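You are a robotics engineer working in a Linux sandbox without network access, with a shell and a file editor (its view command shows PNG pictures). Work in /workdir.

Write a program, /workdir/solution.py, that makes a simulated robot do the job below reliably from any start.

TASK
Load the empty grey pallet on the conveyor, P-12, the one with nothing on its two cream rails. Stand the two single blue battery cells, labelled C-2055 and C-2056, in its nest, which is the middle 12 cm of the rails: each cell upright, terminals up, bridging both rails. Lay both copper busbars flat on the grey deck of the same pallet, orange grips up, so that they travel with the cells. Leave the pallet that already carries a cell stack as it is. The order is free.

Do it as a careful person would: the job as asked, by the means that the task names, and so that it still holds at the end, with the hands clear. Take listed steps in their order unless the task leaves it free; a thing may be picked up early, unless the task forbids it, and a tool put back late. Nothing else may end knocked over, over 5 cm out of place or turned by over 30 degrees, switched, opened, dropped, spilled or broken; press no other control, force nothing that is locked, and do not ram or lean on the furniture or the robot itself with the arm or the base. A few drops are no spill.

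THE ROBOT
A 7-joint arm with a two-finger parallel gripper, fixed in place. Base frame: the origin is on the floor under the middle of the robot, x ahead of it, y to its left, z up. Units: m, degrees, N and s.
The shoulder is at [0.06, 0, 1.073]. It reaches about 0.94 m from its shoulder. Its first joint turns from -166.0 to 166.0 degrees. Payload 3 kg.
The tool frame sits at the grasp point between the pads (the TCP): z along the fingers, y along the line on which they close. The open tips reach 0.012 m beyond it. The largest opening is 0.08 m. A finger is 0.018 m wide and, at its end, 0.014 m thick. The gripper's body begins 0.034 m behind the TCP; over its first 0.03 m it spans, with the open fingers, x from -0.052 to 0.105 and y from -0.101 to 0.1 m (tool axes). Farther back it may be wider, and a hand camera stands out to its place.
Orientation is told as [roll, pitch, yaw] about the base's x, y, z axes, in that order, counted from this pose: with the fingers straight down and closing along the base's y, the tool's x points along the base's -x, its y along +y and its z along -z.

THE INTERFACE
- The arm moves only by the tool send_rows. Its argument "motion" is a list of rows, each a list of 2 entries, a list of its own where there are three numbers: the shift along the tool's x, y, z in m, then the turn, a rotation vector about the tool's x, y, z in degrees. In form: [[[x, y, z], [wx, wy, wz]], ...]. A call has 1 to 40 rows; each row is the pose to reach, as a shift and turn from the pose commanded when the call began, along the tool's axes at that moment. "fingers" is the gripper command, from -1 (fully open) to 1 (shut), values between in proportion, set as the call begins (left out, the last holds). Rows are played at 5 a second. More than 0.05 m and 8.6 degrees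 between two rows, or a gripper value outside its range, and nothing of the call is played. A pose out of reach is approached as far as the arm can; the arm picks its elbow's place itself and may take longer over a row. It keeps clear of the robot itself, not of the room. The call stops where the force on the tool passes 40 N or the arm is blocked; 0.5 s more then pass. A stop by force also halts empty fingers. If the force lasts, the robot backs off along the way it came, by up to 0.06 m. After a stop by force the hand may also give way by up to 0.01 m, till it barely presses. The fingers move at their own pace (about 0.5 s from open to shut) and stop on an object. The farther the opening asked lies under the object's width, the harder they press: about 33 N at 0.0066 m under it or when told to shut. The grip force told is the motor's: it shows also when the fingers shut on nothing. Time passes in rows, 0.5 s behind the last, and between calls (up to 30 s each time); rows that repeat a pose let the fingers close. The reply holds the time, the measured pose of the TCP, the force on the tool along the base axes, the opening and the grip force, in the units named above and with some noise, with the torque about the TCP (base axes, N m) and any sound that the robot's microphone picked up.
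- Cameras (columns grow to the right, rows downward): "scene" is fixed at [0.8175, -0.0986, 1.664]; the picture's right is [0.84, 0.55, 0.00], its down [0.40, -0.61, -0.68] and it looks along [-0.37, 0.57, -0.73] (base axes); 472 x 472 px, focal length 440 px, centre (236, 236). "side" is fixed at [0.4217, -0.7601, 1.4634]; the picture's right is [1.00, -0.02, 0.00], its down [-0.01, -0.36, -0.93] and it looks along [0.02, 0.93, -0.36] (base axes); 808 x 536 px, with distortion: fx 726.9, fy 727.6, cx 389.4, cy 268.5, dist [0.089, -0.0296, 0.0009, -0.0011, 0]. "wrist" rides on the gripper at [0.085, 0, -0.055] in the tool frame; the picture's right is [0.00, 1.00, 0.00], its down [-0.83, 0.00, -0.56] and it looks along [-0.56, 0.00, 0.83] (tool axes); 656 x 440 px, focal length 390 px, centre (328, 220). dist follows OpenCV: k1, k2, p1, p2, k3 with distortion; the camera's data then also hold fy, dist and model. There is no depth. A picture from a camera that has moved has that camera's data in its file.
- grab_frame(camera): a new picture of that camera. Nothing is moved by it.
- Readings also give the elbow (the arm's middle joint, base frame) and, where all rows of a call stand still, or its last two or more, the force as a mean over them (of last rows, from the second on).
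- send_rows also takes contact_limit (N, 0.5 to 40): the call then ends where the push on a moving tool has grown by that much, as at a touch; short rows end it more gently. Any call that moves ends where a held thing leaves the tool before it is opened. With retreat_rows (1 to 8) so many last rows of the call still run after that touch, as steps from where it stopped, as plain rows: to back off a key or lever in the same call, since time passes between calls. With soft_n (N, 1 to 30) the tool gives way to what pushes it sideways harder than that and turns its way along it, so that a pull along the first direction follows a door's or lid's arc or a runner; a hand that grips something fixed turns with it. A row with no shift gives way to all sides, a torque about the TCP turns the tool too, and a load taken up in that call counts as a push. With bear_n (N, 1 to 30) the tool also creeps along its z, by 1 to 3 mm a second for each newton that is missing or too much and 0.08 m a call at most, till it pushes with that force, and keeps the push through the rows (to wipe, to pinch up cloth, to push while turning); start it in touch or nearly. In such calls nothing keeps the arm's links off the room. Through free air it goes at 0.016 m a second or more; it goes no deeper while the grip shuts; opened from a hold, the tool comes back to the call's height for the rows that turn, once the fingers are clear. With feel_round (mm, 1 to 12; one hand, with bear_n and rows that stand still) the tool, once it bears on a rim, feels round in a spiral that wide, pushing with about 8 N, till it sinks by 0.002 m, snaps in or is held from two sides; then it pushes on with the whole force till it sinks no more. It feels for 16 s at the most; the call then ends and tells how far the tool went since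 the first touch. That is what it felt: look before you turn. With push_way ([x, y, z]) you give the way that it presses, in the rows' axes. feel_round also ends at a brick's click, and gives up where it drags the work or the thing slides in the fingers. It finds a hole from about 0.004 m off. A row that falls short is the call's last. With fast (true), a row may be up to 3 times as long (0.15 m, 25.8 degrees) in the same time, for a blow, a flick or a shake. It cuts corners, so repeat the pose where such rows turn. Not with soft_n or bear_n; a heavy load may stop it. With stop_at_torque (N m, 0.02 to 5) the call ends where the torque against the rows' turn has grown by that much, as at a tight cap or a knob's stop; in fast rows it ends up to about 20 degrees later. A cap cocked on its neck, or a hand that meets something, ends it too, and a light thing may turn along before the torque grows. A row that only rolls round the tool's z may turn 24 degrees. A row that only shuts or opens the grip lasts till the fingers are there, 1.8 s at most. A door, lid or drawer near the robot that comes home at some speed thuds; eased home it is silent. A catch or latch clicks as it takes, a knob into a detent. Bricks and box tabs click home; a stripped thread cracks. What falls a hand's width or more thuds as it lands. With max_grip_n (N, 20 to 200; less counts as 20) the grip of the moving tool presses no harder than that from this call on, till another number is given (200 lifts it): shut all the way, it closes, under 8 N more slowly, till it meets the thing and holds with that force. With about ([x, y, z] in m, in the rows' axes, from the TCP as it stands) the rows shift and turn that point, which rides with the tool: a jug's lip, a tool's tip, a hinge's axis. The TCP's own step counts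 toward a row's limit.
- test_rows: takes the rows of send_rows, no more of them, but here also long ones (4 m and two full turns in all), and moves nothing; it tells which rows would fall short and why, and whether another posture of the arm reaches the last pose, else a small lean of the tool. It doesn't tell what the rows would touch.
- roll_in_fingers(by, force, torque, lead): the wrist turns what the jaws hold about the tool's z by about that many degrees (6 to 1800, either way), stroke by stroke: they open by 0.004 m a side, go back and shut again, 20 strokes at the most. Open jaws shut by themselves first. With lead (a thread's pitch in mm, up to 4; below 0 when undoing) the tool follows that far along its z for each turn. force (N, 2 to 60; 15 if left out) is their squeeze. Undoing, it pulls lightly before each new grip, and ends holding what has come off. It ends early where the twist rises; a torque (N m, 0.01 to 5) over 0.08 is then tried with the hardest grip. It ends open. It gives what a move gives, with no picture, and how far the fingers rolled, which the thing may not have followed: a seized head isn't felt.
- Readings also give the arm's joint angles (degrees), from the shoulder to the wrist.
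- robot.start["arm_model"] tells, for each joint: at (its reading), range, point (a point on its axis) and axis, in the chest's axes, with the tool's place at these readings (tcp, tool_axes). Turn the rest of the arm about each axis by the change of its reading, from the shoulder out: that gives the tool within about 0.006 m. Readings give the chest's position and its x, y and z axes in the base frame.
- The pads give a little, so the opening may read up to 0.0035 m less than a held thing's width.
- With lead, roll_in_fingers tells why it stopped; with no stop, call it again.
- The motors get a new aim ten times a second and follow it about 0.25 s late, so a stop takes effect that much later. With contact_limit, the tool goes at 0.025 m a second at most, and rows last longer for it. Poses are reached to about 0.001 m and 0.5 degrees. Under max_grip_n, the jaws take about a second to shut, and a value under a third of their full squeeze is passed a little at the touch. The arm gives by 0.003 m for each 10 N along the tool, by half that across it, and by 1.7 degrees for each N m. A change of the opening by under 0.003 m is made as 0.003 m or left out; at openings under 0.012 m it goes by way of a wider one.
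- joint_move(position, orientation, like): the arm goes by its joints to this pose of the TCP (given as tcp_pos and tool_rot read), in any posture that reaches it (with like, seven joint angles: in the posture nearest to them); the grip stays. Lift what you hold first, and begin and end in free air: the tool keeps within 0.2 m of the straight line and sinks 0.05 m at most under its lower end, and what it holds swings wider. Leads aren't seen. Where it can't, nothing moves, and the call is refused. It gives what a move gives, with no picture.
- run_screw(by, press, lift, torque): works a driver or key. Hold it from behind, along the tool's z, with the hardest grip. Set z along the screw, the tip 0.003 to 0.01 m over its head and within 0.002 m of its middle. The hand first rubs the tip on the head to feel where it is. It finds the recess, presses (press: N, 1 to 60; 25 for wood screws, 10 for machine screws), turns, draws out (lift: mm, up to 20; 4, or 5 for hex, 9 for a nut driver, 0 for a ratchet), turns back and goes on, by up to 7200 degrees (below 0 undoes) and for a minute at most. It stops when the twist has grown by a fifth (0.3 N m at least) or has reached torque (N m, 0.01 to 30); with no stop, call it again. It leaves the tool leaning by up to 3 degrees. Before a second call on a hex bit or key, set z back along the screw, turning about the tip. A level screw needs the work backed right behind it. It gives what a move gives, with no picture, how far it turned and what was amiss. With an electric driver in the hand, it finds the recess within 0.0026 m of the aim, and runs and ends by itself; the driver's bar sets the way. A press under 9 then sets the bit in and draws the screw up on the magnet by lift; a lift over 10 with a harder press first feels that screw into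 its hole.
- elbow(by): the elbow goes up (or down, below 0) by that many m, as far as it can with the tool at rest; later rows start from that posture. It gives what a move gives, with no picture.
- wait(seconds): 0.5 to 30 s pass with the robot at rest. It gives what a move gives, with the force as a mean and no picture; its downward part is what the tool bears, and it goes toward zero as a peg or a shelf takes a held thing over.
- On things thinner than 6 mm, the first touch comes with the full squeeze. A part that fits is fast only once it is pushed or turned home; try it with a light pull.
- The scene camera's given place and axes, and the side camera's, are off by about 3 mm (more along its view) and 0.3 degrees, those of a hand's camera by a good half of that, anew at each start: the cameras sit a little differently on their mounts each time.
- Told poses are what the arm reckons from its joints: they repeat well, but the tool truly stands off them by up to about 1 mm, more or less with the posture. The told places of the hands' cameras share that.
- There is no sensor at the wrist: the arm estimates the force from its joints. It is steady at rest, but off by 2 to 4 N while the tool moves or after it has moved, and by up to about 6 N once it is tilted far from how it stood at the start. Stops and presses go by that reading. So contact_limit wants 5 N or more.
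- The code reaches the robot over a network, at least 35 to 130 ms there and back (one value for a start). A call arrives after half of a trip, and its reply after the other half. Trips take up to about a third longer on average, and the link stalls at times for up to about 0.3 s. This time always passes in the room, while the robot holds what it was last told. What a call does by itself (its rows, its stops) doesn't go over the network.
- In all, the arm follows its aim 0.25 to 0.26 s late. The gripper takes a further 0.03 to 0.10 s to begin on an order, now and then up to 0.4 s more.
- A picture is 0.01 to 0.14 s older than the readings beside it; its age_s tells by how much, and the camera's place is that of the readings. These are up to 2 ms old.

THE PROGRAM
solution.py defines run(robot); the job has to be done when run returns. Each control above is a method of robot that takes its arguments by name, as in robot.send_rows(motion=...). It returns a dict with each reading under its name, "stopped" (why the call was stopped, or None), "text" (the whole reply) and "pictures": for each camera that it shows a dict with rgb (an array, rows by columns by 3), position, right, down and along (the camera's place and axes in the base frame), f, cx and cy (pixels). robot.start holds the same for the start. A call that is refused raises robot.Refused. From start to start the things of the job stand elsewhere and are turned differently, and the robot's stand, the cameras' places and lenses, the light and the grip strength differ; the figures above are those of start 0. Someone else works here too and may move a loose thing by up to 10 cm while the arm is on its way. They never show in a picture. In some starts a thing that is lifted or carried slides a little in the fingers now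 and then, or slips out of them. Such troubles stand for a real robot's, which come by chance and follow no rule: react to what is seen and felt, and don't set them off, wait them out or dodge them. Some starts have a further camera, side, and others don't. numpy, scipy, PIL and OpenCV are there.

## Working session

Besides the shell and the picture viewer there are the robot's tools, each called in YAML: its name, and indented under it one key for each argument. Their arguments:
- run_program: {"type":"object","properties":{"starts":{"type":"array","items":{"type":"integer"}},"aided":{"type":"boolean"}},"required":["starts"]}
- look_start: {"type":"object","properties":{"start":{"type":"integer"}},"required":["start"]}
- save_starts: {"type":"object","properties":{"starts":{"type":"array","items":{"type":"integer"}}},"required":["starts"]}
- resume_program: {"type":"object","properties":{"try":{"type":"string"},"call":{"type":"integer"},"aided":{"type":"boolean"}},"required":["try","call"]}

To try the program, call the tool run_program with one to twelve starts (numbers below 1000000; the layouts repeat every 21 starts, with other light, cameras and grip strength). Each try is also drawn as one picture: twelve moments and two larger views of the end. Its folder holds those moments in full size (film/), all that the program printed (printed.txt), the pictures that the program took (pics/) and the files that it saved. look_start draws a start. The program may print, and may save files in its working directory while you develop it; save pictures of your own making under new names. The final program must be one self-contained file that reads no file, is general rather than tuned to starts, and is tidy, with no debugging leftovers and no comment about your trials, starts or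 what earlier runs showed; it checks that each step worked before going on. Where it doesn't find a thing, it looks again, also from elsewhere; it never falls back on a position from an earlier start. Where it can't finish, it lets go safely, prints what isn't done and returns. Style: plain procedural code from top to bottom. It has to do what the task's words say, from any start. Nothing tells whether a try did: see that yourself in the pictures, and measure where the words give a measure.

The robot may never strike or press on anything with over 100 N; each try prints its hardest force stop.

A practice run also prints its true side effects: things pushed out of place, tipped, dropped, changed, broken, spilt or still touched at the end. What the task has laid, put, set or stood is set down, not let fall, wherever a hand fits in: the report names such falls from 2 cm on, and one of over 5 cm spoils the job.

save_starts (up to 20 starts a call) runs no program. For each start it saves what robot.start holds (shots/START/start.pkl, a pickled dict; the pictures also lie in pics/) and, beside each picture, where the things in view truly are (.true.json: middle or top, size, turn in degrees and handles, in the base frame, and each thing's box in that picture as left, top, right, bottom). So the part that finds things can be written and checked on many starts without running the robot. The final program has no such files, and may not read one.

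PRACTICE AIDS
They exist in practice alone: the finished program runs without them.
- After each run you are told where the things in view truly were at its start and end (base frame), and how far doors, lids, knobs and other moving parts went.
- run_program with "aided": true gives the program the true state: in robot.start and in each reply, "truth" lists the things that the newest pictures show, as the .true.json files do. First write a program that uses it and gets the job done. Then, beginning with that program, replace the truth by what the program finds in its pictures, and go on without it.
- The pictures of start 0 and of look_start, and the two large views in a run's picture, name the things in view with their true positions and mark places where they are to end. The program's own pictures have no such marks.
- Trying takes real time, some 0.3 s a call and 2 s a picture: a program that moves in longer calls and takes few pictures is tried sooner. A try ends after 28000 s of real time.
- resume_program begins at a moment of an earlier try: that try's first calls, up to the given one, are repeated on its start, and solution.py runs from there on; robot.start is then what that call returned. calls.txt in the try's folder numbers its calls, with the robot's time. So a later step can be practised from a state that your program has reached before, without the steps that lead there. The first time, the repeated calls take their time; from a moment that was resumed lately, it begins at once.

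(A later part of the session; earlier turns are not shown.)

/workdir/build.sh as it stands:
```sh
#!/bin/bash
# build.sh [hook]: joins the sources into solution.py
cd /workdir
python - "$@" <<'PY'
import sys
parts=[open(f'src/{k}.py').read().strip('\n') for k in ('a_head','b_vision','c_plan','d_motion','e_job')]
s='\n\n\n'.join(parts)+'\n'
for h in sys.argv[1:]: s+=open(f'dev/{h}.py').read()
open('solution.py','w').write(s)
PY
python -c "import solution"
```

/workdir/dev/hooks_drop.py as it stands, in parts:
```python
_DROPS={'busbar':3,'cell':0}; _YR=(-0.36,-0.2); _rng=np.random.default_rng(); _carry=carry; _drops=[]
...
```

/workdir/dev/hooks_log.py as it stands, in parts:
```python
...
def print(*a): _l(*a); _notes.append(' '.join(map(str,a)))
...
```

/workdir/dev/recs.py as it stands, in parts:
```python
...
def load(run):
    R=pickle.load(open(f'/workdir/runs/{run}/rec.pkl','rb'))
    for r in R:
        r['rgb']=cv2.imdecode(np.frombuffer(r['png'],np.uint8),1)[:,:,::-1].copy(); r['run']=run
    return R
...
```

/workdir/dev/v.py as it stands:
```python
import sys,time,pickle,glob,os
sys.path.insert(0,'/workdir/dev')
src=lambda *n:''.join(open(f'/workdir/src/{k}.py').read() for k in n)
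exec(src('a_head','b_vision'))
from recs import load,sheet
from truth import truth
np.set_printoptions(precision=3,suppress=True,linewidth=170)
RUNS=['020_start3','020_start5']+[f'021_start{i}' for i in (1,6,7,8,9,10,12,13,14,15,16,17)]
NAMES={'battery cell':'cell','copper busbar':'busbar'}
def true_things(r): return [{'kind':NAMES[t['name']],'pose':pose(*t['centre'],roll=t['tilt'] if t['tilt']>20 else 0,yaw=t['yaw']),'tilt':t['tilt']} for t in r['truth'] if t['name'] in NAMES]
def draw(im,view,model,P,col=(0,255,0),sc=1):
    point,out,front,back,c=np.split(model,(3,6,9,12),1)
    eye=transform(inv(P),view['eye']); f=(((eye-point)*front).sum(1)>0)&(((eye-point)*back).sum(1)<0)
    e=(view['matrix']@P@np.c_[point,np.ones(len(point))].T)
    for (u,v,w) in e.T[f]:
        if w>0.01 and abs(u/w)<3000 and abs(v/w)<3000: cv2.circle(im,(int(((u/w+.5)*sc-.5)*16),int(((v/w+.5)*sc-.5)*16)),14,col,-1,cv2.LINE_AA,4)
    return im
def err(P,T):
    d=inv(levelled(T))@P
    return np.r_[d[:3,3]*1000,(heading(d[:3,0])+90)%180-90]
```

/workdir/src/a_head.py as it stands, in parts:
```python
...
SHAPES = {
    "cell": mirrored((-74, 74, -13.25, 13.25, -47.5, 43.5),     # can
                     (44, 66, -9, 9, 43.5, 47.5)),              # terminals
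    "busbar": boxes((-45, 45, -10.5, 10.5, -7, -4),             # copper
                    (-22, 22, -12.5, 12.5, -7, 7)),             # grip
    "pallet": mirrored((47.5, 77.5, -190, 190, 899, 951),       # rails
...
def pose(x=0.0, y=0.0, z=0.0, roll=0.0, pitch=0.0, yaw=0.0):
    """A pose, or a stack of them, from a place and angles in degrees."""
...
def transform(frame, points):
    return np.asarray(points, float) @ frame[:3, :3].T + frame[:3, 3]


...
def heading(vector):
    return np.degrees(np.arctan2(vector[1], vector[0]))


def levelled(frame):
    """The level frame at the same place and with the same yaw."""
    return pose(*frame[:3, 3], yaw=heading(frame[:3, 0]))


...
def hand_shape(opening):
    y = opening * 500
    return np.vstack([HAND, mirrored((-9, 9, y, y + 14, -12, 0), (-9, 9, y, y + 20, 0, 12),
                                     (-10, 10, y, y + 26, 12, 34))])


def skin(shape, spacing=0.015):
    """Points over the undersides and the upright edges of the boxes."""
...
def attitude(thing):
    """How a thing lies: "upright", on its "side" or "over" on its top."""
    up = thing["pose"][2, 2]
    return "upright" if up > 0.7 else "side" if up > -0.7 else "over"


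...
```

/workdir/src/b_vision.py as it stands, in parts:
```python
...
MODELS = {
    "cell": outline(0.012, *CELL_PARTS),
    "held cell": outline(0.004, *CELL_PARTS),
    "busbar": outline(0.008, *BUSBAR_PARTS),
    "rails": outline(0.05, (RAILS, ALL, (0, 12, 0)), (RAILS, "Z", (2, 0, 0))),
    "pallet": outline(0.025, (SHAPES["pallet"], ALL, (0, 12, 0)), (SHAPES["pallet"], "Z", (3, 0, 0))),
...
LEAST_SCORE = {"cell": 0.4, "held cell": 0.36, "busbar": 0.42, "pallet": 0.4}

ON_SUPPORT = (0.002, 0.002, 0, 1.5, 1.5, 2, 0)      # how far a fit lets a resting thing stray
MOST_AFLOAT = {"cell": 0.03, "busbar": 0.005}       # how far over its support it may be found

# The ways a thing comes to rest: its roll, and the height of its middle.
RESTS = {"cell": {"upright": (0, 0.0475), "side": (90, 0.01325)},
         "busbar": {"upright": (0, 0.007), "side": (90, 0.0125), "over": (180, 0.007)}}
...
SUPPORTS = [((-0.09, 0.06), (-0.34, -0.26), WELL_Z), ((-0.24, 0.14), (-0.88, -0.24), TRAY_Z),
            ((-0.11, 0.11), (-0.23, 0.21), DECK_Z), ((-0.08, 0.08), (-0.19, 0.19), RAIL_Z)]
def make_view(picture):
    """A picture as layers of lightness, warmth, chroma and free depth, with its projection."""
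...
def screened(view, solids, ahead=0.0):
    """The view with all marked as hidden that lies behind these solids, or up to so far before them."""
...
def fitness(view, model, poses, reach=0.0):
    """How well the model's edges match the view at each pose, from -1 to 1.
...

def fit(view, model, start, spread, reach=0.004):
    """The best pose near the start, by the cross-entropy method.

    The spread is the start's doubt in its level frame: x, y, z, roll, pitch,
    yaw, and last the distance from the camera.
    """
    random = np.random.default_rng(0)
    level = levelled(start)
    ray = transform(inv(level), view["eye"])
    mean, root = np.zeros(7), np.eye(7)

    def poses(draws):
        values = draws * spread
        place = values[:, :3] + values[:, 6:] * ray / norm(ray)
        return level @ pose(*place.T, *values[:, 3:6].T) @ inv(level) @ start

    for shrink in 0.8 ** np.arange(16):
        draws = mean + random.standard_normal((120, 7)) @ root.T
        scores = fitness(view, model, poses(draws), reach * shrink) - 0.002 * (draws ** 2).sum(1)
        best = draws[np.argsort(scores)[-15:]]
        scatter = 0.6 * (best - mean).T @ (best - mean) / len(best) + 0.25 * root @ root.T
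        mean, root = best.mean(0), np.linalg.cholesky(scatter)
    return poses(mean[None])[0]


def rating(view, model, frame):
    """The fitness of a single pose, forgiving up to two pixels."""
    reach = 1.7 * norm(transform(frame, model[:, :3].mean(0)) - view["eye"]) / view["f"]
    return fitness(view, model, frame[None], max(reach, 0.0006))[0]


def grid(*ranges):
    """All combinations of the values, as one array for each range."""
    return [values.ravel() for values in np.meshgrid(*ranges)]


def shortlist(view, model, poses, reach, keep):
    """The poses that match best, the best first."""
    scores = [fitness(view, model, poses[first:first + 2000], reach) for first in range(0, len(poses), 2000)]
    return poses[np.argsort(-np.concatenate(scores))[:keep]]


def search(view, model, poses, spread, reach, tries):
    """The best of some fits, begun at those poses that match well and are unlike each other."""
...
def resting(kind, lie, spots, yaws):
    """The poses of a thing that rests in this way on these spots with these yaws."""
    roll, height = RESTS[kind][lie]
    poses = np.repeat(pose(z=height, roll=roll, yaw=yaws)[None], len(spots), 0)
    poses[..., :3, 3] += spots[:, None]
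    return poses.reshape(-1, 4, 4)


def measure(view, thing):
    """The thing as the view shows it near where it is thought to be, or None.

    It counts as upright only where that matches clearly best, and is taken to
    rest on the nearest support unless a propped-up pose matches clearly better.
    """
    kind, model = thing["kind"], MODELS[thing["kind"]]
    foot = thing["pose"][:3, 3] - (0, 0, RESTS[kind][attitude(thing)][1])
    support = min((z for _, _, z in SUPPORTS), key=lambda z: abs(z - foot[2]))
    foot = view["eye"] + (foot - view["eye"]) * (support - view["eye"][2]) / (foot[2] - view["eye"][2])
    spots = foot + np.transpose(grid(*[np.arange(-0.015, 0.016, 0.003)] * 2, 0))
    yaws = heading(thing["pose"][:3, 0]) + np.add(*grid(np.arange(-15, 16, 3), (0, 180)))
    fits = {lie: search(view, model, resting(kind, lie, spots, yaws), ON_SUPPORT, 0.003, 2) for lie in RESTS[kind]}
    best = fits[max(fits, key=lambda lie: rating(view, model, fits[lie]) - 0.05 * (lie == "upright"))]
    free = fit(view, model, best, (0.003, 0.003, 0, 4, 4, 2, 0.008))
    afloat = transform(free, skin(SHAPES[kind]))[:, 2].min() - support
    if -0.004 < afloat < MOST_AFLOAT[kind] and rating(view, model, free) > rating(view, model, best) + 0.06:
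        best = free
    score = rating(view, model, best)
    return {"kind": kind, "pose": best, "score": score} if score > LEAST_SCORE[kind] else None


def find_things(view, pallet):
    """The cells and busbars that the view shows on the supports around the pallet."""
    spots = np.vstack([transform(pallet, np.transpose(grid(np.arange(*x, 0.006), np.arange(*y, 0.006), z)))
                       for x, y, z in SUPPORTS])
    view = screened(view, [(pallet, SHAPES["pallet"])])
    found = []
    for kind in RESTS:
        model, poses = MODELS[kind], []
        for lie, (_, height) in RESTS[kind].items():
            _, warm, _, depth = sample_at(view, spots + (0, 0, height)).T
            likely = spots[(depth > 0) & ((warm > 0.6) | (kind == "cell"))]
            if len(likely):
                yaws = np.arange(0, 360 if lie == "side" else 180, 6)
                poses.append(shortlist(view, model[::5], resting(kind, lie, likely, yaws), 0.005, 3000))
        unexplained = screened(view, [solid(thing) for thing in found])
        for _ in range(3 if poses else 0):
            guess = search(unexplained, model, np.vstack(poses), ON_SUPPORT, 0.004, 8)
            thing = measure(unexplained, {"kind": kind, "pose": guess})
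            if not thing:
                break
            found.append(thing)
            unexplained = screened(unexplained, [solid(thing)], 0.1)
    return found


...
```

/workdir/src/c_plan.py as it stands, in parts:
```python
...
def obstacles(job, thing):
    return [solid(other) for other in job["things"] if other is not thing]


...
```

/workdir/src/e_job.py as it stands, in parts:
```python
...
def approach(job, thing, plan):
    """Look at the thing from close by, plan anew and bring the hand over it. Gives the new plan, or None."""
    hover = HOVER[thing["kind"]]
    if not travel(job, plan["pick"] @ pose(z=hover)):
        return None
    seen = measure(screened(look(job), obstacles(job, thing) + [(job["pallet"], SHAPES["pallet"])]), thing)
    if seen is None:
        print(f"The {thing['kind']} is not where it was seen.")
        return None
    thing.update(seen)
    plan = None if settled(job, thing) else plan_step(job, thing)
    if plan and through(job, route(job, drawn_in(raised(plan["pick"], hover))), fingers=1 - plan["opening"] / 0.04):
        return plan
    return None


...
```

run_program:
  starts: [300,301,302,303,304,305,306,307]
  aided: true

```text
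start 300: the program ran to its end; ended at 280 s after 111 calls; force stops 0; side effects: busbar was dropped, not set down; copper busbar was let fall 10 cm into its place; picture: runs/030_start300/film.png
truly, at the start (base frame, m): copper busbar middle [0.704, -0.445, 0.859], turned -134.0 degrees; workpiece pallet middle [0.757, 0.278, 0.916], turned 0.0 degrees; copper busbar middle [0.796, -0.355, 0.858], turned 100.0 degrees; battery cell middle [0.723, -0.16, 0.9], turned 0.0 degrees; pallet P-12 nest top [0.757, 0.287, 0.951], turned 0.0 degrees; battery cell middle [0.731, -0.239, 0.898], turned -157.0 degrees
truly, at the end (base frame, m): copper busbar middle [0.778, 0.021, 0.827], turned 60.0 degrees; workpiece pallet middle [0.757, 0.278, 0.916], turned 0.0 degrees; copper busbar middle [0.796, -0.355, 0.858], turned 100.0 degrees; battery cell middle [0.757, 0.319, 0.998], turned 0.0 degrees; pallet P-12 nest top [0.757, 0.287, 0.951], turned 0.0 degrees; battery cell middle [0.756, 0.251, 0.998], turned -180.0 degrees; cell stack middle [1.016, -0.291, 0.985], turned 0.0 degrees; workpiece pallet middle [1.016, -0.3, 0.902], turned 0.0 degrees
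DROP b [-9, -340, 951] -> [19, -264, 827] y59 t13
busbar unseen | busbar unseen | busbar unseen | busbar unseen | Not done: 0 of 2 busbars lie on the deck.

start 301: the program ran to its end; ended at 420 s after 163 calls; force stops 0; side effects: busbar was dropped, not set down; copper busbar was let fall 13 cm into its place; picture: runs/030_start301/film.png
truly, at the start (base frame, m): copper busbar middle [0.712, 0.223, 0.86], turned -161.0 degrees; workpiece pallet middle [0.339, 0.732, 0.916], turned 45.0 degrees; copper busbar middle [0.879, 0.28, 0.859], turned -180.0 degrees; battery cell middle [0.684, 0.404, 0.898], turned 8.0 degrees; pallet P-12 nest top [0.332, 0.738, 0.951], turned 45.0 degrees; battery cell middle [0.731, 0.33, 0.898], turned 45.0 degrees
truly, at the end (base frame, m): copper busbar middle [0.45, 0.64, 0.906], turned -44.0 degrees; workpiece pallet middle [0.339, 0.732, 0.916], turned 45.0 degrees; copper busbar middle [0.552, 0.518, 0.817], turned -140.0 degrees; battery cell middle [0.356, 0.714, 0.998], turned 45.0 degrees; pallet P-12 nest top [0.332, 0.738, 0.951], turned 45.0 degrees; battery cell middle [0.308, 0.763, 0.998], turned 45.0 degrees; cell stack middle [0.924, 0.512, 0.985], turned 45.0 degrees; workpiece pallet middle [0.931, 0.506, 0.902], turned 45.0 degrees
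DROP b [3, -225, 960] -> [-2, -224, 906] y-102 t0
DROP b [-21, -305, 961] -> [-3, -312, 817] y-185 t180
Not done: 1 of 2 busbars lie on the deck.

start 302: the program ran to its end; ended at 345 s after 137 calls; force stops 0; side effects: busbar was dropped, not set down; busbar was dropped, not set down; copper busbar was let fall 16 cm into its place; copper busbar was let fall 10 cm into its place; picture: runs/030_start302/film.png
truly, at the start (base frame, m): copper busbar middle [0.75, 0.353, 0.859], turned -48.0 degrees; workpiece pallet middle [0.303, 0.697, 0.916], turned 45.0 degrees; copper busbar middle [0.734, 0.146, 0.86], turned 61.0 degrees; battery cell middle [0.575, 0.369, 0.9], turned 54.0 degrees; pallet P-12 nest top [0.297, 0.703, 0.951], turned 45.0 degrees; battery cell middle [0.612, 0.266, 0.9], turned 87.0 degrees
truly, at the end (base frame, m): copper busbar middle [0.514, 0.525, 0.817], turned 142.0 degrees; workpiece pallet middle [0.303, 0.697, 0.916], turned 45.0 degrees; copper busbar middle [0.483, 0.516, 0.826], turned -60.0 degrees; battery cell middle [0.32, 0.679, 0.998], turned 45.0 degrees; pallet P-12 nest top [0.297, 0.703, 0.951], turned 45.0 degrees; battery cell middle [0.272, 0.727, 0.998], turned 45.0 degrees; cell stack middle [0.889, 0.477, 0.985], turned 45.0 degrees; workpiece pallet middle [0.895, 0.471, 0.902], turned 45.0 degrees
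DROP b [30, -265, 1000] -> [27, -280, 817] y97 t180
DROP b [8, -277, 960] -> [0, -265, 826] y-104 t156
busbar unseen | busbar unseen | busbar unseen | busbar unseen | Not done: 0 of 2 busbars lie on the deck.

start 303: the program ran to its end; ended at 444 s after 164 calls; force stops 0; side effects: busbar was dropped, not set down; busbar was dropped, not set down; copper busbar was let fall 11 cm into its place; copper busbar was let fall 12 cm into its place; picture: runs/030_start303/film.png
truly, at the start (base frame, m): copper busbar middle [0.822, -0.014, 0.859], turned 107.0 degrees; workpiece pallet middle [0.339, 0.52, 0.916], turned 45.0 degrees; copper busbar middle [0.88, 0.038, 0.859], turned -37.0 degrees; battery cell middle [0.686, 0.21, 0.9], turned -106.0 degrees; pallet P-12 nest top [0.332, 0.526, 0.951], turned 45.0 degrees; battery cell middle [0.728, 0.123, 0.898], turned -136.0 degrees
truly, at the end (base frame, m): copper busbar middle [0.571, 0.312, 0.817], turned 69.0 degrees; workpiece pallet middle [0.339, 0.52, 0.916], turned 45.0 degrees; copper busbar middle [0.542, 0.334, 0.83], turned -46.0 degrees; battery cell middle [0.308, 0.55, 0.998], turned -135.0 degrees; pallet P-12 nest top [0.332, 0.526, 0.951], turned 45.0 degrees; battery cell middle [0.357, 0.502, 0.998], turned -135.0 degrees; cell stack middle [0.924, 0.3, 0.985], turned 45.0 degrees; workpiece pallet middle [0.931, 0.294, 0.902], turned 45.0 degrees
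DROP b [0, -297, 950] -> [16, -319, 817] y24 t0
DROP b [12, -285, 960] -> [11, -283, 830] y-90 t4
busbar lost | Not done: 0 of 2 busbars lie on the deck.

start 304: the program ran to its end; ended at 469 s after 175 calls; force stops 0; side effects: busbar was dropped, not set down; busbar was dropped, not set down; copper busbar was let fall 11 cm into its place; copper busbar was let fall 13 cm into its place; picture: runs/030_start304/film.png
truly, at the start (base frame, m): copper busbar middle [0.689, 0.187, 0.86], turned 26.0 degrees; workpiece pallet middle [0.303, 0.696, 0.916], turned 45.0 degrees; copper busbar middle [0.785, 0.247, 0.858], turned -135.0 degrees; battery cell middle [0.587, 0.322, 0.899], turned 119.0 degrees; pallet P-12 nest top [0.297, 0.703, 0.951], turned 45.0 degrees; battery cell middle [0.711, 0.339, 0.898], turned -20.0 degrees
truly, at the end (base frame, m): copper busbar middle [0.523, 0.521, 0.817], turned -62.0 degrees; workpiece pallet middle [0.303, 0.696, 0.916], turned 45.0 degrees; copper busbar middle [0.489, 0.506, 0.818], turned 139.0 degrees; battery cell middle [0.321, 0.68, 0.998], turned 45.0 degrees; pallet P-12 nest top [0.297, 0.703, 0.951], turned 45.0 degrees; battery cell middle [0.273, 0.727, 0.998], turned 45.0 degrees; cell stack middle [0.889, 0.477, 0.985], turned 45.0 degrees; workpiece pallet middle [0.895, 0.471, 0.902], turned 45.0 degrees
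DROP b [-2, -228, 960] -> [17, -268, 822] y-149 t78
DROP b [3, -237, 960] -> [-3, -275, 818] y94 t177
Not done: 0 of 2 busbars lie on the deck.

start 305: the program ran to its end; ended at 627 s after 253 calls; force stops 0; side effects: busbar was dropped, not set down; copper busbar was let fall 12 cm into its place; picture: runs/030_start305/film.png
truly, at the start (base frame, m): copper busbar middle [0.733, 0.155, 0.858], turned 136.0 degrees; workpiece pallet middle [0.303, 0.696, 0.916], turned 45.0 degrees; copper busbar middle [0.789, 0.259, 0.858], turned -13.0 degrees; battery cell middle [0.648, 0.353, 0.898], turned -145.0 degrees; pallet P-12 nest top [0.297, 0.703, 0.951], turned 45.0 degrees; battery cell middle [0.702, 0.295, 0.898], turned -137.0 degrees
truly, at the end (base frame, m): copper busbar middle [0.504, 0.521, 0.817], turned 71.0 degrees; workpiece pallet middle [0.303, 0.696, 0.916], turned 45.0 degrees; copper busbar middle [0.383, 0.642, 0.906], turned -47.0 degrees; battery cell middle [0.321, 0.679, 0.998], turned -135.0 degrees; pallet P-12 nest top [0.297, 0.703, 0.951], turned 45.0 degrees; battery cell middle [0.272, 0.726, 0.998], turned -135.0 degrees; cell stack middle [0.889, 0.477, 0.985], turned 45.0 degrees; workpiece pallet middle [0.895, 0.471, 0.902], turned 45.0 degrees
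DROP b [-11, -291, 950] -> [18, -285, 817] y38 t0
DROP b [19, -321, 950] -> [-1, -331, 817] y1 t0
cell lost | cell lost | cell lost | busbar lost | busbar lost | met busbar. | Not done: 1 of 2 busbars lie on the deck.

start 306: the program ran to its end; ended at 683 s after 269 calls; force stops 0; side effects: busbar was dropped, not set down; busbar was dropped, not set down; copper busbar was let fall 11 cm into its place; copper busbar was let fall 11 cm into its place; picture: runs/030_start306/film.png
truly, at the start (base frame, m): copper busbar middle [0.765, 0.024, 0.858], turned -82.0 degrees; workpiece pallet middle [0.339, 0.52, 0.916], turned 45.0 degrees; copper busbar middle [0.874, 0.066, 0.859], turned 168.0 degrees; battery cell middle [0.635, 0.154, 0.9], turned 39.0 degrees; pallet P-12 nest top [0.332, 0.526, 0.951], turned 45.0 degrees; battery cell middle [0.733, 0.14, 0.9], turned 27.0 degrees
truly, at the end (base frame, m): copper busbar middle [0.571, 0.354, 0.817], turned -47.0 degrees; workpiece pallet middle [0.339, 0.52, 0.916], turned 45.0 degrees; copper busbar middle [0.528, 0.336, 0.823], turned 121.0 degrees; battery cell middle [0.357, 0.503, 0.998], turned 45.0 degrees; pallet P-12 nest top [0.332, 0.526, 0.951], turned 45.0 degrees; battery cell middle [0.309, 0.551, 0.998], turned 45.0 degrees; cell stack middle [0.924, 0.3, 0.985], turned 45.0 degrees; workpiece pallet middle [0.931, 0.294, 0.902], turned 45.0 degrees
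DROP b [-7, -344, 961] -> [44, -289, 817] y-87 t180
DROP b [1, -245, 961] -> [5, -273, 823] y76 t8
cell lost | cell lost | Not done: 0 of 2 busbars lie on the deck.

start 307: the program ran to its end; ended at 615 s after 221 calls; force stops 0; side effects: busbar was dropped, not set down; busbar was dropped, not set down; copper busbar was let fall 10 cm into its place; copper busbar was let fall 10 cm into its place; picture: runs/030_start307/film.png
truly, at the start (base frame, m): copper busbar middle [0.683, -0.481, 0.859], turned 46.0 degrees; workpiece pallet middle [0.757, 0.228, 0.916], turned 0.0 degrees; copper busbar middle [0.753, -0.395, 0.858], turned -169.0 degrees; battery cell middle [0.737, -0.243, 0.898], turned -166.0 degrees; pallet P-12 nest top [0.757, 0.237, 0.951], turned 0.0 degrees; battery cell middle [0.8, -0.3, 0.9], turned 0.0 degrees
truly, at the end (base frame, m): copper busbar middle [0.788, -0.047, 0.822], turned -94.0 degrees; workpiece pallet middle [0.757, 0.228, 0.916], turned 0.0 degrees; copper busbar middle [0.744, 0.018, 0.822], turned 57.0 degrees; battery cell middle [0.756, 0.204, 0.998], turned 180.0 degrees; pallet P-12 nest top [0.757, 0.237, 0.951], turned 0.0 degrees; battery cell middle [0.756, 0.272, 0.998], turned 0.0 degrees
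DROP b [9, -266, 960] -> [-13, -220, 822] y56 t144
DROP b [0, -321, 961] -> [31, -285, 822] y-94 t7
Not done: 0 of 2 busbars lie on the deck.
```

```bash
cd /workdir && sed -i "s/^_DROPS=.*_rng=/_DROPS={'busbar':0,'cell':2}; _YR=(-0.38,-0.08); _rng=/" dev/hooks_drop.py && cat >> dev/hooks_drop.py <<'E'
if not _DROPS['busbar']:
    _choose=choose_step
    def choose_step(job):
        t,p=_choose(job)
        if t and t['kind']=='busbar': raise SystemExit
        return t,p
    _run2=run
    def run(robot):
        try: _run2(robot)
        except SystemExit: pass
E
./build.sh hooks_log hooks_drop
```

```text
(no output)
```

run_program:
  starts: [310,311,312,313,314,315,316,317]
  aided: true

```text
start 310: the program ran to its end; ended at 317 s after 127 calls; force stops 0; side effects: cell tipped; cell was dropped, not set down; battery cell was let fall 6 cm into its place; picture: runs/031_start310/film.png
truly, at the start (base frame, m): copper busbar middle [0.645, -0.423, 0.859], turned 33.0 degrees; workpiece pallet middle [0.707, 0.278, 0.916], turned 0.0 degrees; copper busbar middle [0.791, -0.44, 0.86], turned 133.0 degrees; battery cell middle [0.78, -0.195, 0.9], turned -70.0 degrees; pallet P-12 nest top [0.707, 0.287, 0.951], turned 0.0 degrees; battery cell middle [0.736, -0.304, 0.9], turned 5.0 degrees
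truly, at the end (base frame, m): copper busbar middle [0.645, -0.423, 0.859], turned 33.0 degrees; workpiece pallet middle [0.707, 0.278, 0.916], turned 0.0 degrees; copper busbar middle [0.791, -0.44, 0.86], turned 133.0 degrees; battery cell middle [0.712, 0.145, 0.972], turned -6.0 degrees; pallet P-12 nest top [0.707, 0.287, 0.951], turned 0.0 degrees; battery cell middle [0.707, 0.322, 0.998], turned 0.0 degrees; cell stack middle [0.966, -0.291, 0.985], turned 0.0 degrees; workpiece pallet middle [0.966, -0.3, 0.902], turned 0.0 degrees
DROP c [7, -125, 1063] -> [13, -119, 998] y4 t0
DROP c [1, -86, 1063] -> [4, -143, 972] y-6 t82
met cell. | met cell. | met cell. | met cell. | Not done: 1 of 2 cells stand in the nest. | Not done: 0 of 2 busbars lie on the deck.

start 311: the program ran to its end; ended at 171 s after 69 calls; force stops 0; side effects: cell tipped; cell tipped; cell was dropped, not set down; cell was dropped, not set down; battery cell was let fall 15 cm into its place; picture: runs/031_start311/film.png
truly, at the start (base frame, m): copper busbar middle [0.712, 0.244, 0.858], turned 140.0 degrees; workpiece pallet middle [0.339, 0.732, 0.916], turned 45.0 degrees; copper busbar middle [0.744, 0.32, 0.858], turned 119.0 degrees; battery cell middle [0.673, 0.461, 0.9], turned -133.0 degrees; pallet P-12 nest top [0.332, 0.738, 0.951], turned 45.0 degrees; battery cell middle [0.817, 0.319, 0.898], turned -45.0 degrees
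truly, at the end (base frame, m): copper busbar middle [0.712, 0.244, 0.858], turned 140.0 degrees; workpiece pallet middle [0.339, 0.732, 0.916], turned 45.0 degrees; copper busbar middle [0.744, 0.32, 0.858], turned 119.0 degrees; battery cell middle [0.541, 0.527, 0.859], turned -130.0 degrees; pallet P-12 nest top [0.332, 0.738, 0.951], turned 45.0 degrees; battery cell middle [0.469, 0.413, 0.874], turned -4.0 degrees; cell stack middle [0.924, 0.513, 0.985], turned 45.0 degrees
DROP c [13, -320, 1063] -> [2, -287, 859] y-172 t91
DROP c [6, -169, 1063] -> [-3, -295, 859] y-174 t75

start 312: the program ran to its end; ended at 450 s after 151 calls; force stops 0; side effects: cell tipped; cell was dropped, not set down; cell was dropped, not set down; battery cell was let fall 15 cm into its place; battery cell was let fall 13 cm into its place; picture: runs/031_start312/film.png
truly, at the start (base frame, m): copper busbar middle [0.82, 0.059, 0.858], turned -145.0 degrees; workpiece pallet middle [0.339, 0.59, 0.916], turned 45.0 degrees; copper busbar middle [0.836, 0.16, 0.858], turned -49.0 degrees; battery cell middle [0.657, 0.262, 0.898], turned 45.0 degrees; pallet P-12 nest top [0.332, 0.597, 0.951], turned 45.0 degrees; battery cell middle [0.672, 0.171, 0.9], turned -130.0 degrees
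truly, at the end (base frame, m): copper busbar middle [0.82, 0.059, 0.858], turned -145.0 degrees; workpiece pallet middle [0.339, 0.591, 0.916], turned 45.0 degrees; copper busbar middle [0.836, 0.16, 0.858], turned -49.0 degrees; battery cell middle [0.542, 0.342, 0.868], turned 67.0 degrees; pallet P-12 nest top [0.332, 0.597, 0.951], turned 45.0 degrees; battery cell middle [0.505, 0.416, 0.887], turned -138.0 degrees
DROP c [-5, -256, 1063] -> [-42, -332, 869] y28 t79
DROP c [-37, -306, 1063] -> [-34, -330, 868] y30 t79
fallen cell lost | cell unseen | cell unseen | cell unseen | Not done: 0 of 2 cells stand in the nest. | Not done: 0 of 2 busbars lie on the deck.

start 313: the program ran to its end; ended at 368 s after 136 calls; force stops 0; side effects: cell tipped; cell was dropped, not set down; battery cell was let fall 16 cm into its place; picture: runs/031_start313/film.png
truly, at the start (base frame, m): copper busbar middle [0.663, -0.403, 0.858], turned 99.0 degrees; workpiece pallet middle [0.707, 0.278, 0.916], turned 0.0 degrees; copper busbar middle [0.75, -0.341, 0.858], turned 75.0 degrees; battery cell middle [0.672, -0.16, 0.9], turned 0.0 degrees; pallet P-12 nest top [0.707, 0.287, 0.951], turned 0.0 degrees; battery cell middle [0.713, -0.236, 0.9], turned 165.0 degrees
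truly, at the end (base frame, m): copper busbar middle [0.663, -0.403, 0.858], turned 99.0 degrees; workpiece pallet middle [0.707, 0.278, 0.916], turned 0.0 degrees; copper busbar middle [0.75, -0.341, 0.858], turned 75.0 degrees; battery cell middle [0.707, 0.32, 0.998], turned 0.0 degrees; pallet P-12 nest top [0.707, 0.287, 0.951], turned 0.0 degrees; battery cell middle [0.712, -0.007, 0.859], turned 179.0 degrees
DROP c [3, -344, 1063] -> [6, -291, 859] y-175 t91
DROP c [-25, -307, 1063] -> [5, -295, 859] y178 t89
fallen cell lost | fallen cell lost

start 314: the program ran to its end; ended at 596 s after 219 calls; force stops 0; side effects: cell tipped; cell was dropped, not set down; battery cell was let fall 15 cm into its place; picture: runs/031_start314/film.png
truly, at the start (base frame, m): copper busbar middle [0.769, -0.344, 0.858], turned 77.0 degrees; workpiece pallet middle [0.757, 0.278, 0.916], turned 0.0 degrees; copper busbar middle [0.681, -0.389, 0.859], turned 64.0 degrees; battery cell middle [0.661, -0.257, 0.9], turned 124.0 degrees; pallet P-12 nest top [0.757, 0.287, 0.951], turned 0.0 degrees; battery cell middle [0.811, -0.182, 0.9], turned -129.0 degrees
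truly, at the end (base frame, m): copper busbar middle [0.769, -0.344, 0.858], turned 77.0 degrees; workpiece pallet middle [0.757, 0.278, 0.916], turned 0.0 degrees; copper busbar middle [0.681, -0.389, 0.859], turned 64.0 degrees; battery cell middle [0.725, 0.01, 0.874], turned 140.0 degrees; pallet P-12 nest top [0.757, 0.287, 0.951], turned 0.0 degrees; battery cell middle [0.756, 0.321, 0.998], turned 180.0 degrees
DROP c [-55, -300, 1063] -> [-23, -277, 875] y133 t68
DROP c [14, -265, 1063] -> [-31, -278, 874] y139 t65

start 315: the program ran to its end; ended at 201 s after 86 calls; force stops 0; side effects: cell tipped; cell tipped; cell was dropped, not set down; cell was dropped, not set down; battery cell was let fall 16 cm into its place; battery cell was let fall 18 cm into its place; picture: runs/031_start315/film.png
truly, at the start (base frame, m): copper busbar middle [0.688, 0.194, 0.859], turned -149.0 degrees; workpiece pallet middle [0.268, 0.732, 0.916], turned 45.0 degrees; copper busbar middle [0.784, 0.323, 0.86], turned -85.0 degrees; battery cell middle [0.58, 0.366, 0.9], turned -126.0 degrees; pallet P-12 nest top [0.262, 0.738, 0.951], turned 45.0 degrees; battery cell middle [0.661, 0.35, 0.9], turned -137.0 degrees
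truly, at the end (base frame, m): copper busbar middle [0.688, 0.194, 0.859], turned -149.0 degrees; workpiece pallet middle [0.268, 0.732, 0.916], turned 45.0 degrees; copper busbar middle [0.784, 0.323, 0.86], turned -85.0 degrees; battery cell middle [0.466, 0.504, 0.877], turned -143.0 degrees; pallet P-12 nest top [0.262, 0.738, 0.951], turned 45.0 degrees; battery cell middle [0.461, 0.518, 0.855], turned -128.0 degrees
DROP c [5, -230, 1063] -> [-14, -295, 855] y-172 t104
DROP c [-17, -221, 1063] -> [-14, -294, 855] y-172 t104

start 316: the program ran to its end; ended at 459 s after 184 calls; force stops 1, the hardest at 41 N; side effects: none; picture: runs/031_start316/film.png
truly, at the start (base frame, m): copper busbar middle [0.772, -0.487, 0.858], turned -6.0 degrees; workpiece pallet middle [0.757, 0.228, 0.916], turned 0.0 degrees; copper busbar middle [0.682, -0.388, 0.859], turned 131.0 degrees; battery cell middle [0.776, -0.218, 0.9], turned -168.0 degrees; pallet P-12 nest top [0.757, 0.237, 0.951], turned 0.0 degrees; battery cell middle [0.772, -0.287, 0.9], turned -7.0 degrees
truly, at the end (base frame, m): copper busbar middle [0.772, -0.487, 0.858], turned -6.0 degrees; workpiece pallet middle [0.757, 0.228, 0.916], turned 0.0 degrees; copper busbar middle [0.745, -0.416, 0.858], turned 131.0 degrees; battery cell middle [0.757, 0.27, 0.998], turned -180.0 degrees; pallet P-12 nest top [0.757, 0.237, 0.951], turned 0.0 degrees; battery cell middle [0.758, 0.202, 0.998], turned 0.0 degrees
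DROP c [7, -153, 1063] -> [16, -150, 998] y-178 t0
DROP c [1, -241, 1063] -> [31, -338, 869] y0 t90

start 317: the program ran to its end; ended at 489 s after 158 calls; force stops 0; side effects: cell tipped; cell tipped; cell was dropped, not set down; cell was dropped, not set down; battery cell was let fall 15 cm into its place; picture: runs/031_start317/film.png
truly, at the start (base frame, m): copper busbar middle [0.721, 0.138, 0.86], turned 152.0 degrees; workpiece pallet middle [0.303, 0.696, 0.916], turned 45.0 degrees; copper busbar middle [0.822, 0.254, 0.859], turned -110.0 degrees; battery cell middle [0.569, 0.343, 0.9], turned 45.0 degrees; pallet P-12 nest top [0.297, 0.703, 0.951], turned 45.0 degrees; battery cell middle [0.695, 0.349, 0.9], turned 66.0 degrees
truly, at the end (base frame, m): copper busbar middle [0.721, 0.138, 0.86], turned 152.0 degrees; workpiece pallet middle [0.304, 0.696, 0.916], turned 45.0 degrees; copper busbar middle [0.822, 0.254, 0.859], turned -110.0 degrees; battery cell middle [0.484, 0.461, 0.854], turned 46.0 degrees; pallet P-12 nest top [0.297, 0.703, 0.951], turned 45.0 degrees; battery cell middle [0.566, 0.518, 0.874], turned 70.0 degrees
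DROP c [-24, -159, 1063] ->
DROP c [10, -129, 1063] ->
cell unseen | cell unseen | Not done: 0 of 2 cells stand in the nest. | Not done: 0 of 2 busbars lie on the deck.
```

```bash
cd /workdir && for s in 310 311 312 313 314 316 317; do echo "== $s"; awk '/^DROP/{n++} n>=1' runs/031_start$s/log.txt | grep -E "DROP|close cell|plan|^The|follow False.*(12|10)\}" | sed -E 's/stopped in row.*(\[[^]]*\] \[[^]]*\]).*/STOP \1/; s/follow False \[[^]]*\]//; s/ +/ /g' | cut -c1-90 | paste -s -d' ' | sed -E 's/ (close|DROP)/\n\1/g' | cut -c1-230 | tail -7; done
```

```text
== 310
close cell [14, -118, 998] yaw -175 tilt 0 sc 0.62 err [2, 1, 0]/0  plan [0, -4, 5] 0.0265 0.044 cost 0.6 [ 0. 34.] 
close cell [72, -482, 901] yaw -69 tilt 2 sc 0.68 err [1, 1, 1]/3  plan [0, -4, -70] 0.0265 0.044 cost 4.2 [ -0. -34.]
DROP c [1, -86, 1063] -> [4, -143, 972] y-6 t82 t= 136.2 
close cell [5, -147, 973] yaw 172 tilt 91 sc 0.40 err [1, -4, 1]/82  plan [0, 0, 83] 0.022 0.033 cost 0.6 pivot  STOP [-42. -81. 990.] [-0.6, -1.6, 1.3]  STOP [-41. -81. 990.] [0.4, -1.4, 1.5] The hand met something on its way dow
close cell [5, -146, 972] yaw 172 tilt 91 sc 0.42 err [1, -3, 0]/82  plan [0, 0, 83] 0.022 0.033 cost 4.6 pivot  STOP [-42. -80. 990.] [-1.1, -1.0, 3.2]  STOP [-42. -80. 990.] [-1.3, -1.0, 2.4] The hand met something on its way do
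close cell [5, -148, 973] yaw 172 tilt 91 sc 0.42 err [1, -5, 1]/82  plan [0, 0, 83] 0.022 0.033 cost 8.6 pivot  STOP [-42. -82. 990.] [-1.4, -1.2, 2.2]  STOP [-42. -81. 990.] [-0.4, -1.8, 0.9] The hand met something on its way do
close cell [5, -148, 973] yaw 172 tilt 91 sc 0.42 err [1, -5, 1]/82  plan [0, 0, 83] 0.022 0.033 cost 12.6 pivot  STOP [-42. -82. 991.] [-0.2, 0.5, 2.0]  STOP [-41. -82. 990.] [-0.8, -0.5, 1.3] The hand met something on its way do
== 311
DROP c [13, -320, 1063] -> [2, -287, 859] y-172 t91 t= 45.4 
close cell [47, -641, 898] yaw -89 tilt 1 sc 0.64 err [4, -2, 0]/0  plan [5, -12, -90] 0.0265 0.044 cost 4.5 [ 0. 34.] 
close cell [50, -642, 898] yaw -85 tilt 0 sc 0.63 err [4, -2, 0]/0  plan [5, -12, -85] 0.0265 0.044 cost 4.5 [ 0. 34.]
DROP c [6, -169, 1063] -> [-3, -295, 859] y-174 t75 t= 126.8
== 312
DROP c [-5, -256, 1063] -> [-42, -332, 869] y28 t79 t= 48.5 
close cell [-64, -540, 900] yaw 4 tilt 1 sc 0.65 err [-2, 1, 0]/1  plan [0, -4, 5] 0.0265 0.044 cost 0.8 [ 0. 34.]
DROP c [-37, -306, 1063] -> [-34, -330, 868] y30 t79 t= 100.8 
close cell [-35, -329, 864] yaw 35 tilt 84 sc 0.45 err [-2, 0, -4]/79  plan [0, 0, -54] 0.022 0.033 cost 4.4 pivot The fallen cell is not in the fingers. The cell is not where it was seen. The cell is not where it was seen. The ce
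== 313
DROP c [3, -344, 1063] -> [6, -291, 859] y-175 t91 t= 46.0 
close cell [-36, -446, 898] yaw 179 tilt 0 sc 0.70 err [0, 0, -2]/1  plan [0, -4, 0] 0.0265 0.044 cost 0.7 [ 0. 34.]
DROP c [-25, -307, 1063] -> [5, -295, 859] y178 t89 t= 84.8 
close cell [-13, -367, 875] yaw -1 tilt 89 sc 0.49 err [-3, -2, -6]/92  plan [0, 0, -92] 0.022 0.033 cost 4.2 pivot The fallen cell is not in the fingers. 
close cell [-11, -371, 864] yaw -5 tilt 86 sc 0.41 err [-1, -8, -18]/92  plan [0, 0, -95] 0.022 0.033 cost 4.2 pivot The fallen cell is not in the fingers. 
close cell [-14, -363, 880] yaw -1 tilt 93 sc 0.54 err [-4, -2, -2]/92  plan [0, 0, -91] 0.022 0.033 cost 4.5 pivot 
close cell [-25, -489, 898] yaw -178 tilt 0 sc 0.70 err [-1, 0, 0]/0  plan [0, -4, 1] 0.0265 0.044 cost 0.7 [ 0. 34.]
== 314
DROP c [-55, -300, 1063] -> [-23, -277, 875] y133 t68 t= 46.2 
close cell [54, -469, 902] yaw 50 tilt 1 sc 0.68 err [-2, 1, 2]/1  plan [0, -4, 51] 0.0265 0.044 cost 1.1 [-0. 34.]
DROP c [14, -265, 1063] -> [-31, -278, 874] y139 t65 t= 139.0 
close cell [-24, -394, 870] yaw -154 tilt 87 sc 0.54 err [-1, 1, 2]/87  plan [0, 0, -64] 0.022 0.033 cost 1.7 pivot 
close cell [21, -502, 901] yaw -153 tilt 0 sc 0.69 err [-1, 1, 1]/1  plan [0, -4, 26] 0.0265 0.044 cost 0.9 [-0. 34.] 
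close cell [-1, -47, 974] yaw 0 tilt 82 sc 0.68 err [-2, 2, 2]/81  plan [0, 0, 89] 0.022 0.033 cost 0.7 pivot 
close cell [1, 0, 998] yaw 0 tilt 0 sc 0.65 err [0, 2, 0]/0  plan [0, -4, 1] 0.0265 0.044 cost 0.7 [-0. 34.]
== 316
close cell [13, -505, 899] yaw 172 tilt 0 sc 0.64 err [-1, -1, -2]/1  plan [0, -4, -8] 0.0265 0.044 cost 3.5 [ -0. -34.] 
close cell [-3, -526, 864] yaw -5 tilt 90 sc 0.55 err [-2, 1, 0]/90  plan [0, 0, -96] 0.022 0.033 cost 1.0 pivot 
close cell [3, -471, 899] yaw 176 tilt 0 sc 0.67 err [-1, -1, 0]/0  plan [0, -4, -3] 0.0265 0.044 cost 3.5 [ -0. -34.] 
close cell [1, -473, 899] yaw 176 tilt 0 sc 0.67 err [-1, -1, 0]/0  plan [0, -4, -4] 0.0265 0.044 cost 3.5 [ -0. -34.]
DROP c [1, -241, 1063] -> [31, -338, 869] y0 t90 t= 349.4 
close cell [29, -337, 869] yaw 0 tilt 90 sc 0.60 err [-1, 1, 0]/90  plan [0, 0, -89] 0.022 0.033 cost 4.8 pivot 
close cell [15, -478, 899] yaw -179 tilt 1 sc 0.66 err [0, 0, -2]/1  plan [0, -4, 1] 0.0265 0.044 cost 3.5 [ -0. -34.]
== 317
DROP c [-24, -159, 1063] -> t= 44.2 
close cell [34, -530, 898] yaw -159 tilt 1 sc 0.63 err [-1, 3, -2]/1  plan [0, -4, 21] 0.0265 0.044 cost 0.9 [ 0. 34.]
DROP c [10, -129, 1063] -> t= 131.3 The cell is not where it was seen. The cell is not where it was seen.
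```

```bash
cd /workdir && cat dev/recs.py dev/retest.py | cut -c1-220; python - <<'E'
import pickle
r=pickle.load(open('runs/030_start300/rec.pkl','rb')); print(r[-1]['truth'][0])
E
```

```text
import pickle,cv2,numpy as np
def load(run):
    R=pickle.load(open(f'/workdir/runs/{run}/rec.pkl','rb'))
    for r in R:
        r['rgb']=cv2.imdecode(np.frombuffer(r['png'],np.uint8),1)[:,:,::-1].copy(); r['run']=run
    return R
def sheet(ims,n,sc=1,out='/tmp/m.png'):
    ims=[cv2.resize(i,None,fx=sc,fy=sc,interpolation=cv2.INTER_AREA if sc<1 else cv2.INTER_CUBIC) for i in ims]
    H=max(i.shape[0] for i in ims);W=max(i.shape[1] for i in ims)
    ims=[cv2.copyMakeBorder(i,0,H-i.shape[0],0,W-i.shape[1],0) for i in ims]
    while len(ims)%n: ims.append(np.zeros_like(ims[0]))
    cv2.imwrite(out,np.vstack([np.hstack(ims[k:k+n]) for k in range(0,len(ims),n)])[:,:,::-1])
exec(open('/workdir/dev/v.py').read())
import multiprocessing as mp
for k in ('cell','busbar'): LEAST_SCORE[k]=0.33
def look(r):
    b=r['bias']; b=np.array([0,0,b]) if np.ndim(b)==0 else b
    v=make_view(dict(r,position=np.array(r['position'])-r['hand'][:3,:3]@b))
    return screened(v,[(r['hand'],hand_shape(r['opening']))])
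def work(a):
    run,k=a.split(':'); r=load(run)[int(k)]; v=look(r); TT=true_things(r); s=a
    for t in find_things(v,r['pallet']):
        T=[T for T in TT if T['kind']==t['kind'] and distance(T['pose'],t['pose'])<0.025]
        tilt=np.degrees(np.arccos(t['pose'][2,2]))
        s+=' %s%.2f'%(t['kind'][0].upper(),t['score'])+('%s %d/%d'%(err(t['pose'],T[0]['pose']).round().astype(int),tilt,T[0]['tilt']) if T else ' FALSE%s'%((inv(r['pallet'])@t['pose'])[:3,3]*1000).round())
    return s
if __name__=='__main__':
  with mp.Pool(2) as p:
    for t in p.imap(work,sys.argv[1:]): print(t)
{'name': 'copper busbar', 'centre': [0.778, 0.021, 0.827], 'size': [0.09, 0.025, 0.014], 'yaw': 60.0, 'tilt': 13, 'foot_top_z': [0.81, 0.844]}
```

```bash
cd /workdir && cp src/b_vision.py /tmp/b_old.py && python - <<'E'
def sub(f,a,b):
    s=open(f).read(); assert s.count(a)==1,(f,a,s.count(a)); open(f,'w').write(s.replace(a,b))
f='src/b_vision.py'
s=open(f).read()
a=s.index('def fit(view'); b=s.index('def rating(')
s=s[:a]+'''def strayed(view, start, offsets):
    """Poses off the start by these rows of x, y, z, roll, pitch, yaw in its level frame, and toward the camera."""
    level = levelled(start)
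    ray = transform(inv(level), view["eye"])
    place = offsets[:, :3] + offsets[:, 6:] * ray / norm(ray)
    return level @ pose(*place.T, *offsets[:, 3:6].T) @ inv(level) @ start


def fit(view, model, start, spread, reach=0.004):
    """The best pose near the start, by the cross-entropy method. The spread is a row of likely offsets."""
    random = np.random.default_rng(0)
    mean, root = np.zeros(7), np.eye(7)
    for shrink in 0.8 ** np.arange(16):
        draws = mean + random.standard_normal((120, 7)) @ root.T
        scores = fitness(view, model, strayed(view, start, draws * spread), reach * shrink)
        best = draws[np.argsort(scores - 0.002 * (draws ** 2).sum(1))[-15:]]
        scatter = 0.6 * (best - mean).T @ (best - mean) / len(best) + 0.25 * root @ root.T
        mean, root = best.mean(0), np.linalg.cholesky(scatter)
    return strayed(view, start, mean[None] * spread)[0]


'''+s[b:]
a=s.index('def measure(view'); b=s.index('def find_things(')
s=s[:a]+'''def supported(pallet, kind, frame):
    """Whether a thing in this pose is about as high as a support under it."""
    points = transform(inv(pallet) @ frame, skin(SHAPES[kind]))
    low, high = points.min(0), points.max(0)
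    return any(x0 < high[0] and low[0] < x1 and y0 < high[1] and low[1] < y1 and -0.004 < low[2] - z < MOST_AFLOAT[kind]
               for (x0, x1), (y0, y1), z in SUPPORTS)


def propped(view, pallet, kind, starts):
    """The best pose near these in which a thing leans on something, or None."""
    model = MODELS[kind]
    offsets = np.random.default_rng(0).uniform(-1, 1, (8000, 7)) * (0.012, 0.012, 0, 28, 28, 12, 0.03)
    poses = np.vstack([strayed(view, start, offsets) for start in starts])
    best = search(view, model, shortlist(view, model[::2], poses, 0.004, 2000), ASKEW, 0.004, 6)
    best = fit(view, model, best, ASKEW, 0.002)
    return best if supported(pallet, kind, best) else None


def measure(view, pallet, thing):
    """The thing as the view shows it near where it is thought to be, or None.

    It counts as upright only where that matches clearly best, and is taken to
    rest on the nearest support unless a propped-up pose matches clearly better.
    """
    kind, model = thing["kind"], MODELS[thing["kind"]]
    foot = thing["pose"][:3, 3] - (0, 0, RESTS[kind][attitude(thing)][1])
    support = min((z for _, _, z in SUPPORTS), key=lambda z: abs(z - foot[2]))
    foot = view["eye"] + (foot - view["eye"]) * (support - view["eye"][2]) / (foot[2] - view["eye"][2])
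    spots = foot + np.transpose(grid(*[np.arange(-0.015, 0.016, 0.003)] * 2, 0))
    yaws = heading(thing["pose"][:3, 0]) + np.add(*grid(np.arange(-15, 16, 3), (0, 180)))
    fits = {lie: search(view, model, resting(kind, lie, spots, yaws), ON_SUPPORT, 0.003, 2) for lie in RESTS[kind]}
    best = fits[max(fits, key=lambda lie: rating(view, model, fits[lie]) - 0.05 * (lie == "upright"))]
    score = rating(view, model, best)
    free = fit(view, model, best, ASKEW)
    if supported(pallet, kind, free) and rating(view, model, free) > score + 0.06:
        best, score = free, rating(view, model, free)
    if 0.2 < score < 0.58:
        free = propped(view, pallet, kind, [thing["pose"], *fits.values(), fits["side"] @ pose(pitch=180)])
        if free is not None and rating(view, model, free) > max(score, LEAST_SCORE[kind]) + 0.06:
            best, score = free, rating(view, model, free)
    return {"kind": kind, "pose": best, "score": score} if score > LEAST_SCORE[kind] else None


'''+s[b:]
s=s.replace('measure(unexplained, {"kind"','measure(unexplained, pallet, {"kind"')
s=s.replace('''ON_SUPPORT = (0.002, 0.002, 0, 1.5, 1.5, 2, 0)      # how far a fit lets a resting thing stray
MOST_AFLOAT = {"cell": 0.03, "busbar": 0.005}       # how far over its support it may be found
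''','''ON_SUPPORT = (0.002, 0.002, 0, 1.5, 1.5, 2, 0)      # how far a fit lets a resting thing stray
ASKEW = (0.003, 0.003, 0, 4, 4, 2, 0.008)           # and a thing that is propped up
MOST_AFLOAT = {"cell": 0.04, "busbar": 0.005}       # how far over its support it may be found
''')
open(f,'w').write(s)
sub('src/e_job.py','''    seen = measure(screened(look(job), obstacles(job, thing) + [(job["pallet"], SHAPES["pallet"])]), thing)
''','''    view = screened(look(job), obstacles(job, thing) + [(job["pallet"], SHAPES["pallet"])])
    seen = measure(view, job["pallet"], thing)
''')
E
./build.sh; cat > dev/zone.py <<'E'
import sys,glob,time,pickle,multiprocessing as mp
sys.path.insert(0,'/workdir/dev')
from recs import *
for k in ('src/a_head.py',sys.argv[1]): exec(open(k).read())
NM={'battery cell':'cell','copper busbar':'busbar'}
def look(r):
    v=make_view(dict(r,position=np.array(r['position'])-r['hand'][:3,:3]@r['bias']))
    return screened(v,[(r['hand'],hand_shape(r['opening']))])
def work(run):
    out=[];seen=set()
    for k,r in enumerate(load(run)):
        if r['tag']!='survey': continue
        L=inv(r['pallet']); TT=[t for t in r['truth'] if t['name'] in NM]
        key=(tuple(((L@r['hand'])[:2,3]*20).round()),tuple(sorted(tuple(np.round(t['centre'],2)) for t in TT)))
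        if key in seen: continue
        seen.add(key)
        odd=[t for t in TT if -0.39<transform(L,t['centre'])[1]<-0.205 or 5<t['tilt']<85]
        if MODE=='zone' and not odd: continue
        t0=time.time(); F=find_things(look(r),r['pallet']); dt=time.time()-t0
        used=set()
        for t in TT:
            c=[f for f in F if f['kind']==NM[t['name']] and norm(f['pose'][:3,3]-t['centre'])<0.05 and norm((f['pose'][:3,3]-t['centre'])[:2])<0.025]
            f=min(c,key=lambda f:norm(f['pose'][:3,3]-t['centre'])) if c else None
            if f: used.add(id(f))
            out.append(dict(run=run,k=k,kind=NM[t['name']],odd=t in odd,loc=tuple((transform(L,t['centre'])*1000).round().astype(int).tolist()),tilt=t['tilt'],dt=dt,view=key[0],
                 score=f and f['score'],err=f and 1000*norm(f['pose'][:3,3]-t['centre']),terr=f and np.degrees(np.arccos(np.clip(f['pose'][2,2],-1,1)))-t['tilt']))
        out+=[dict(run=run,k=k,kind=f['kind'],false=True,score=f['score'],loc=((L@f['pose'])[:3,3]*1000).round().astype(int).tolist(),dt=dt) for f in F if id(f) not in used]
    return out
MODE=sys.argv[2]
if __name__=='__main__':
    runs=[p[5:] for g in sys.argv[3:] for p in sorted(glob.glob('runs/'+g))]
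    with mp.Pool(2) as p: R=sum(p.map(work,runs,1),[])
    pickle.dump(R,open('/tmp/zone_%s_%s.pkl'%(MODE,sys.argv[1].split('/')[-1]),'wb'))
    print('time',np.mean([r['dt'] for r in R]).round(1),'false',[(r['run'][-3:],r['k'],r['kind'][0],round(float(r['score']),2),r['loc']) for r in R if r.get('false')][:12])
    for kind in ('cell','busbar'):
        N=[r for r in R if r['kind']==kind and r.get('odd') is False and r['score']]
        print(kind,'plain found',len(N),'err>6:',sum(r['err']>6 for r in N),'terr>8:',sum(abs(r['terr'])>8 for r in N))
    G={}
    for r in R:
        if r.get('odd'): G.setdefault((r['run'][-3:],r['kind'][0],r['loc'],r['tilt']),[]).append(r)
    good=0
    for g,L in G.items():
        b=max(L,key=lambda r:r['score'] or 0); ok=b['score'] and b['err']<7 and abs(b['terr'])<9; good+=bool(ok)
        if not ok and len(L)>1: print(*g,'n',len(L),'found',sum(bool(r['score']) for r in L),b['score'] and '%d: sc %.2f err %d terr %d'%(b['k'],b['score'],b['err'],b['terr']))
    print('good',good,'of',len(G))
E
export OMP_NUM_THREADS=1; (time timeout 280 python dev/zone.py /tmp/b_old.py zone '03[01]_*') 2>&1 | grep -v -E "^(user|sys|$)" | tail -4; (time timeout 290 python dev/zone.py src/b_vision.py zone '03[01]_*') 2>&1 | grep -v -E "^(user|sys|$)"
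```

```text
real	4m40.010s
real	4m50.012s
```

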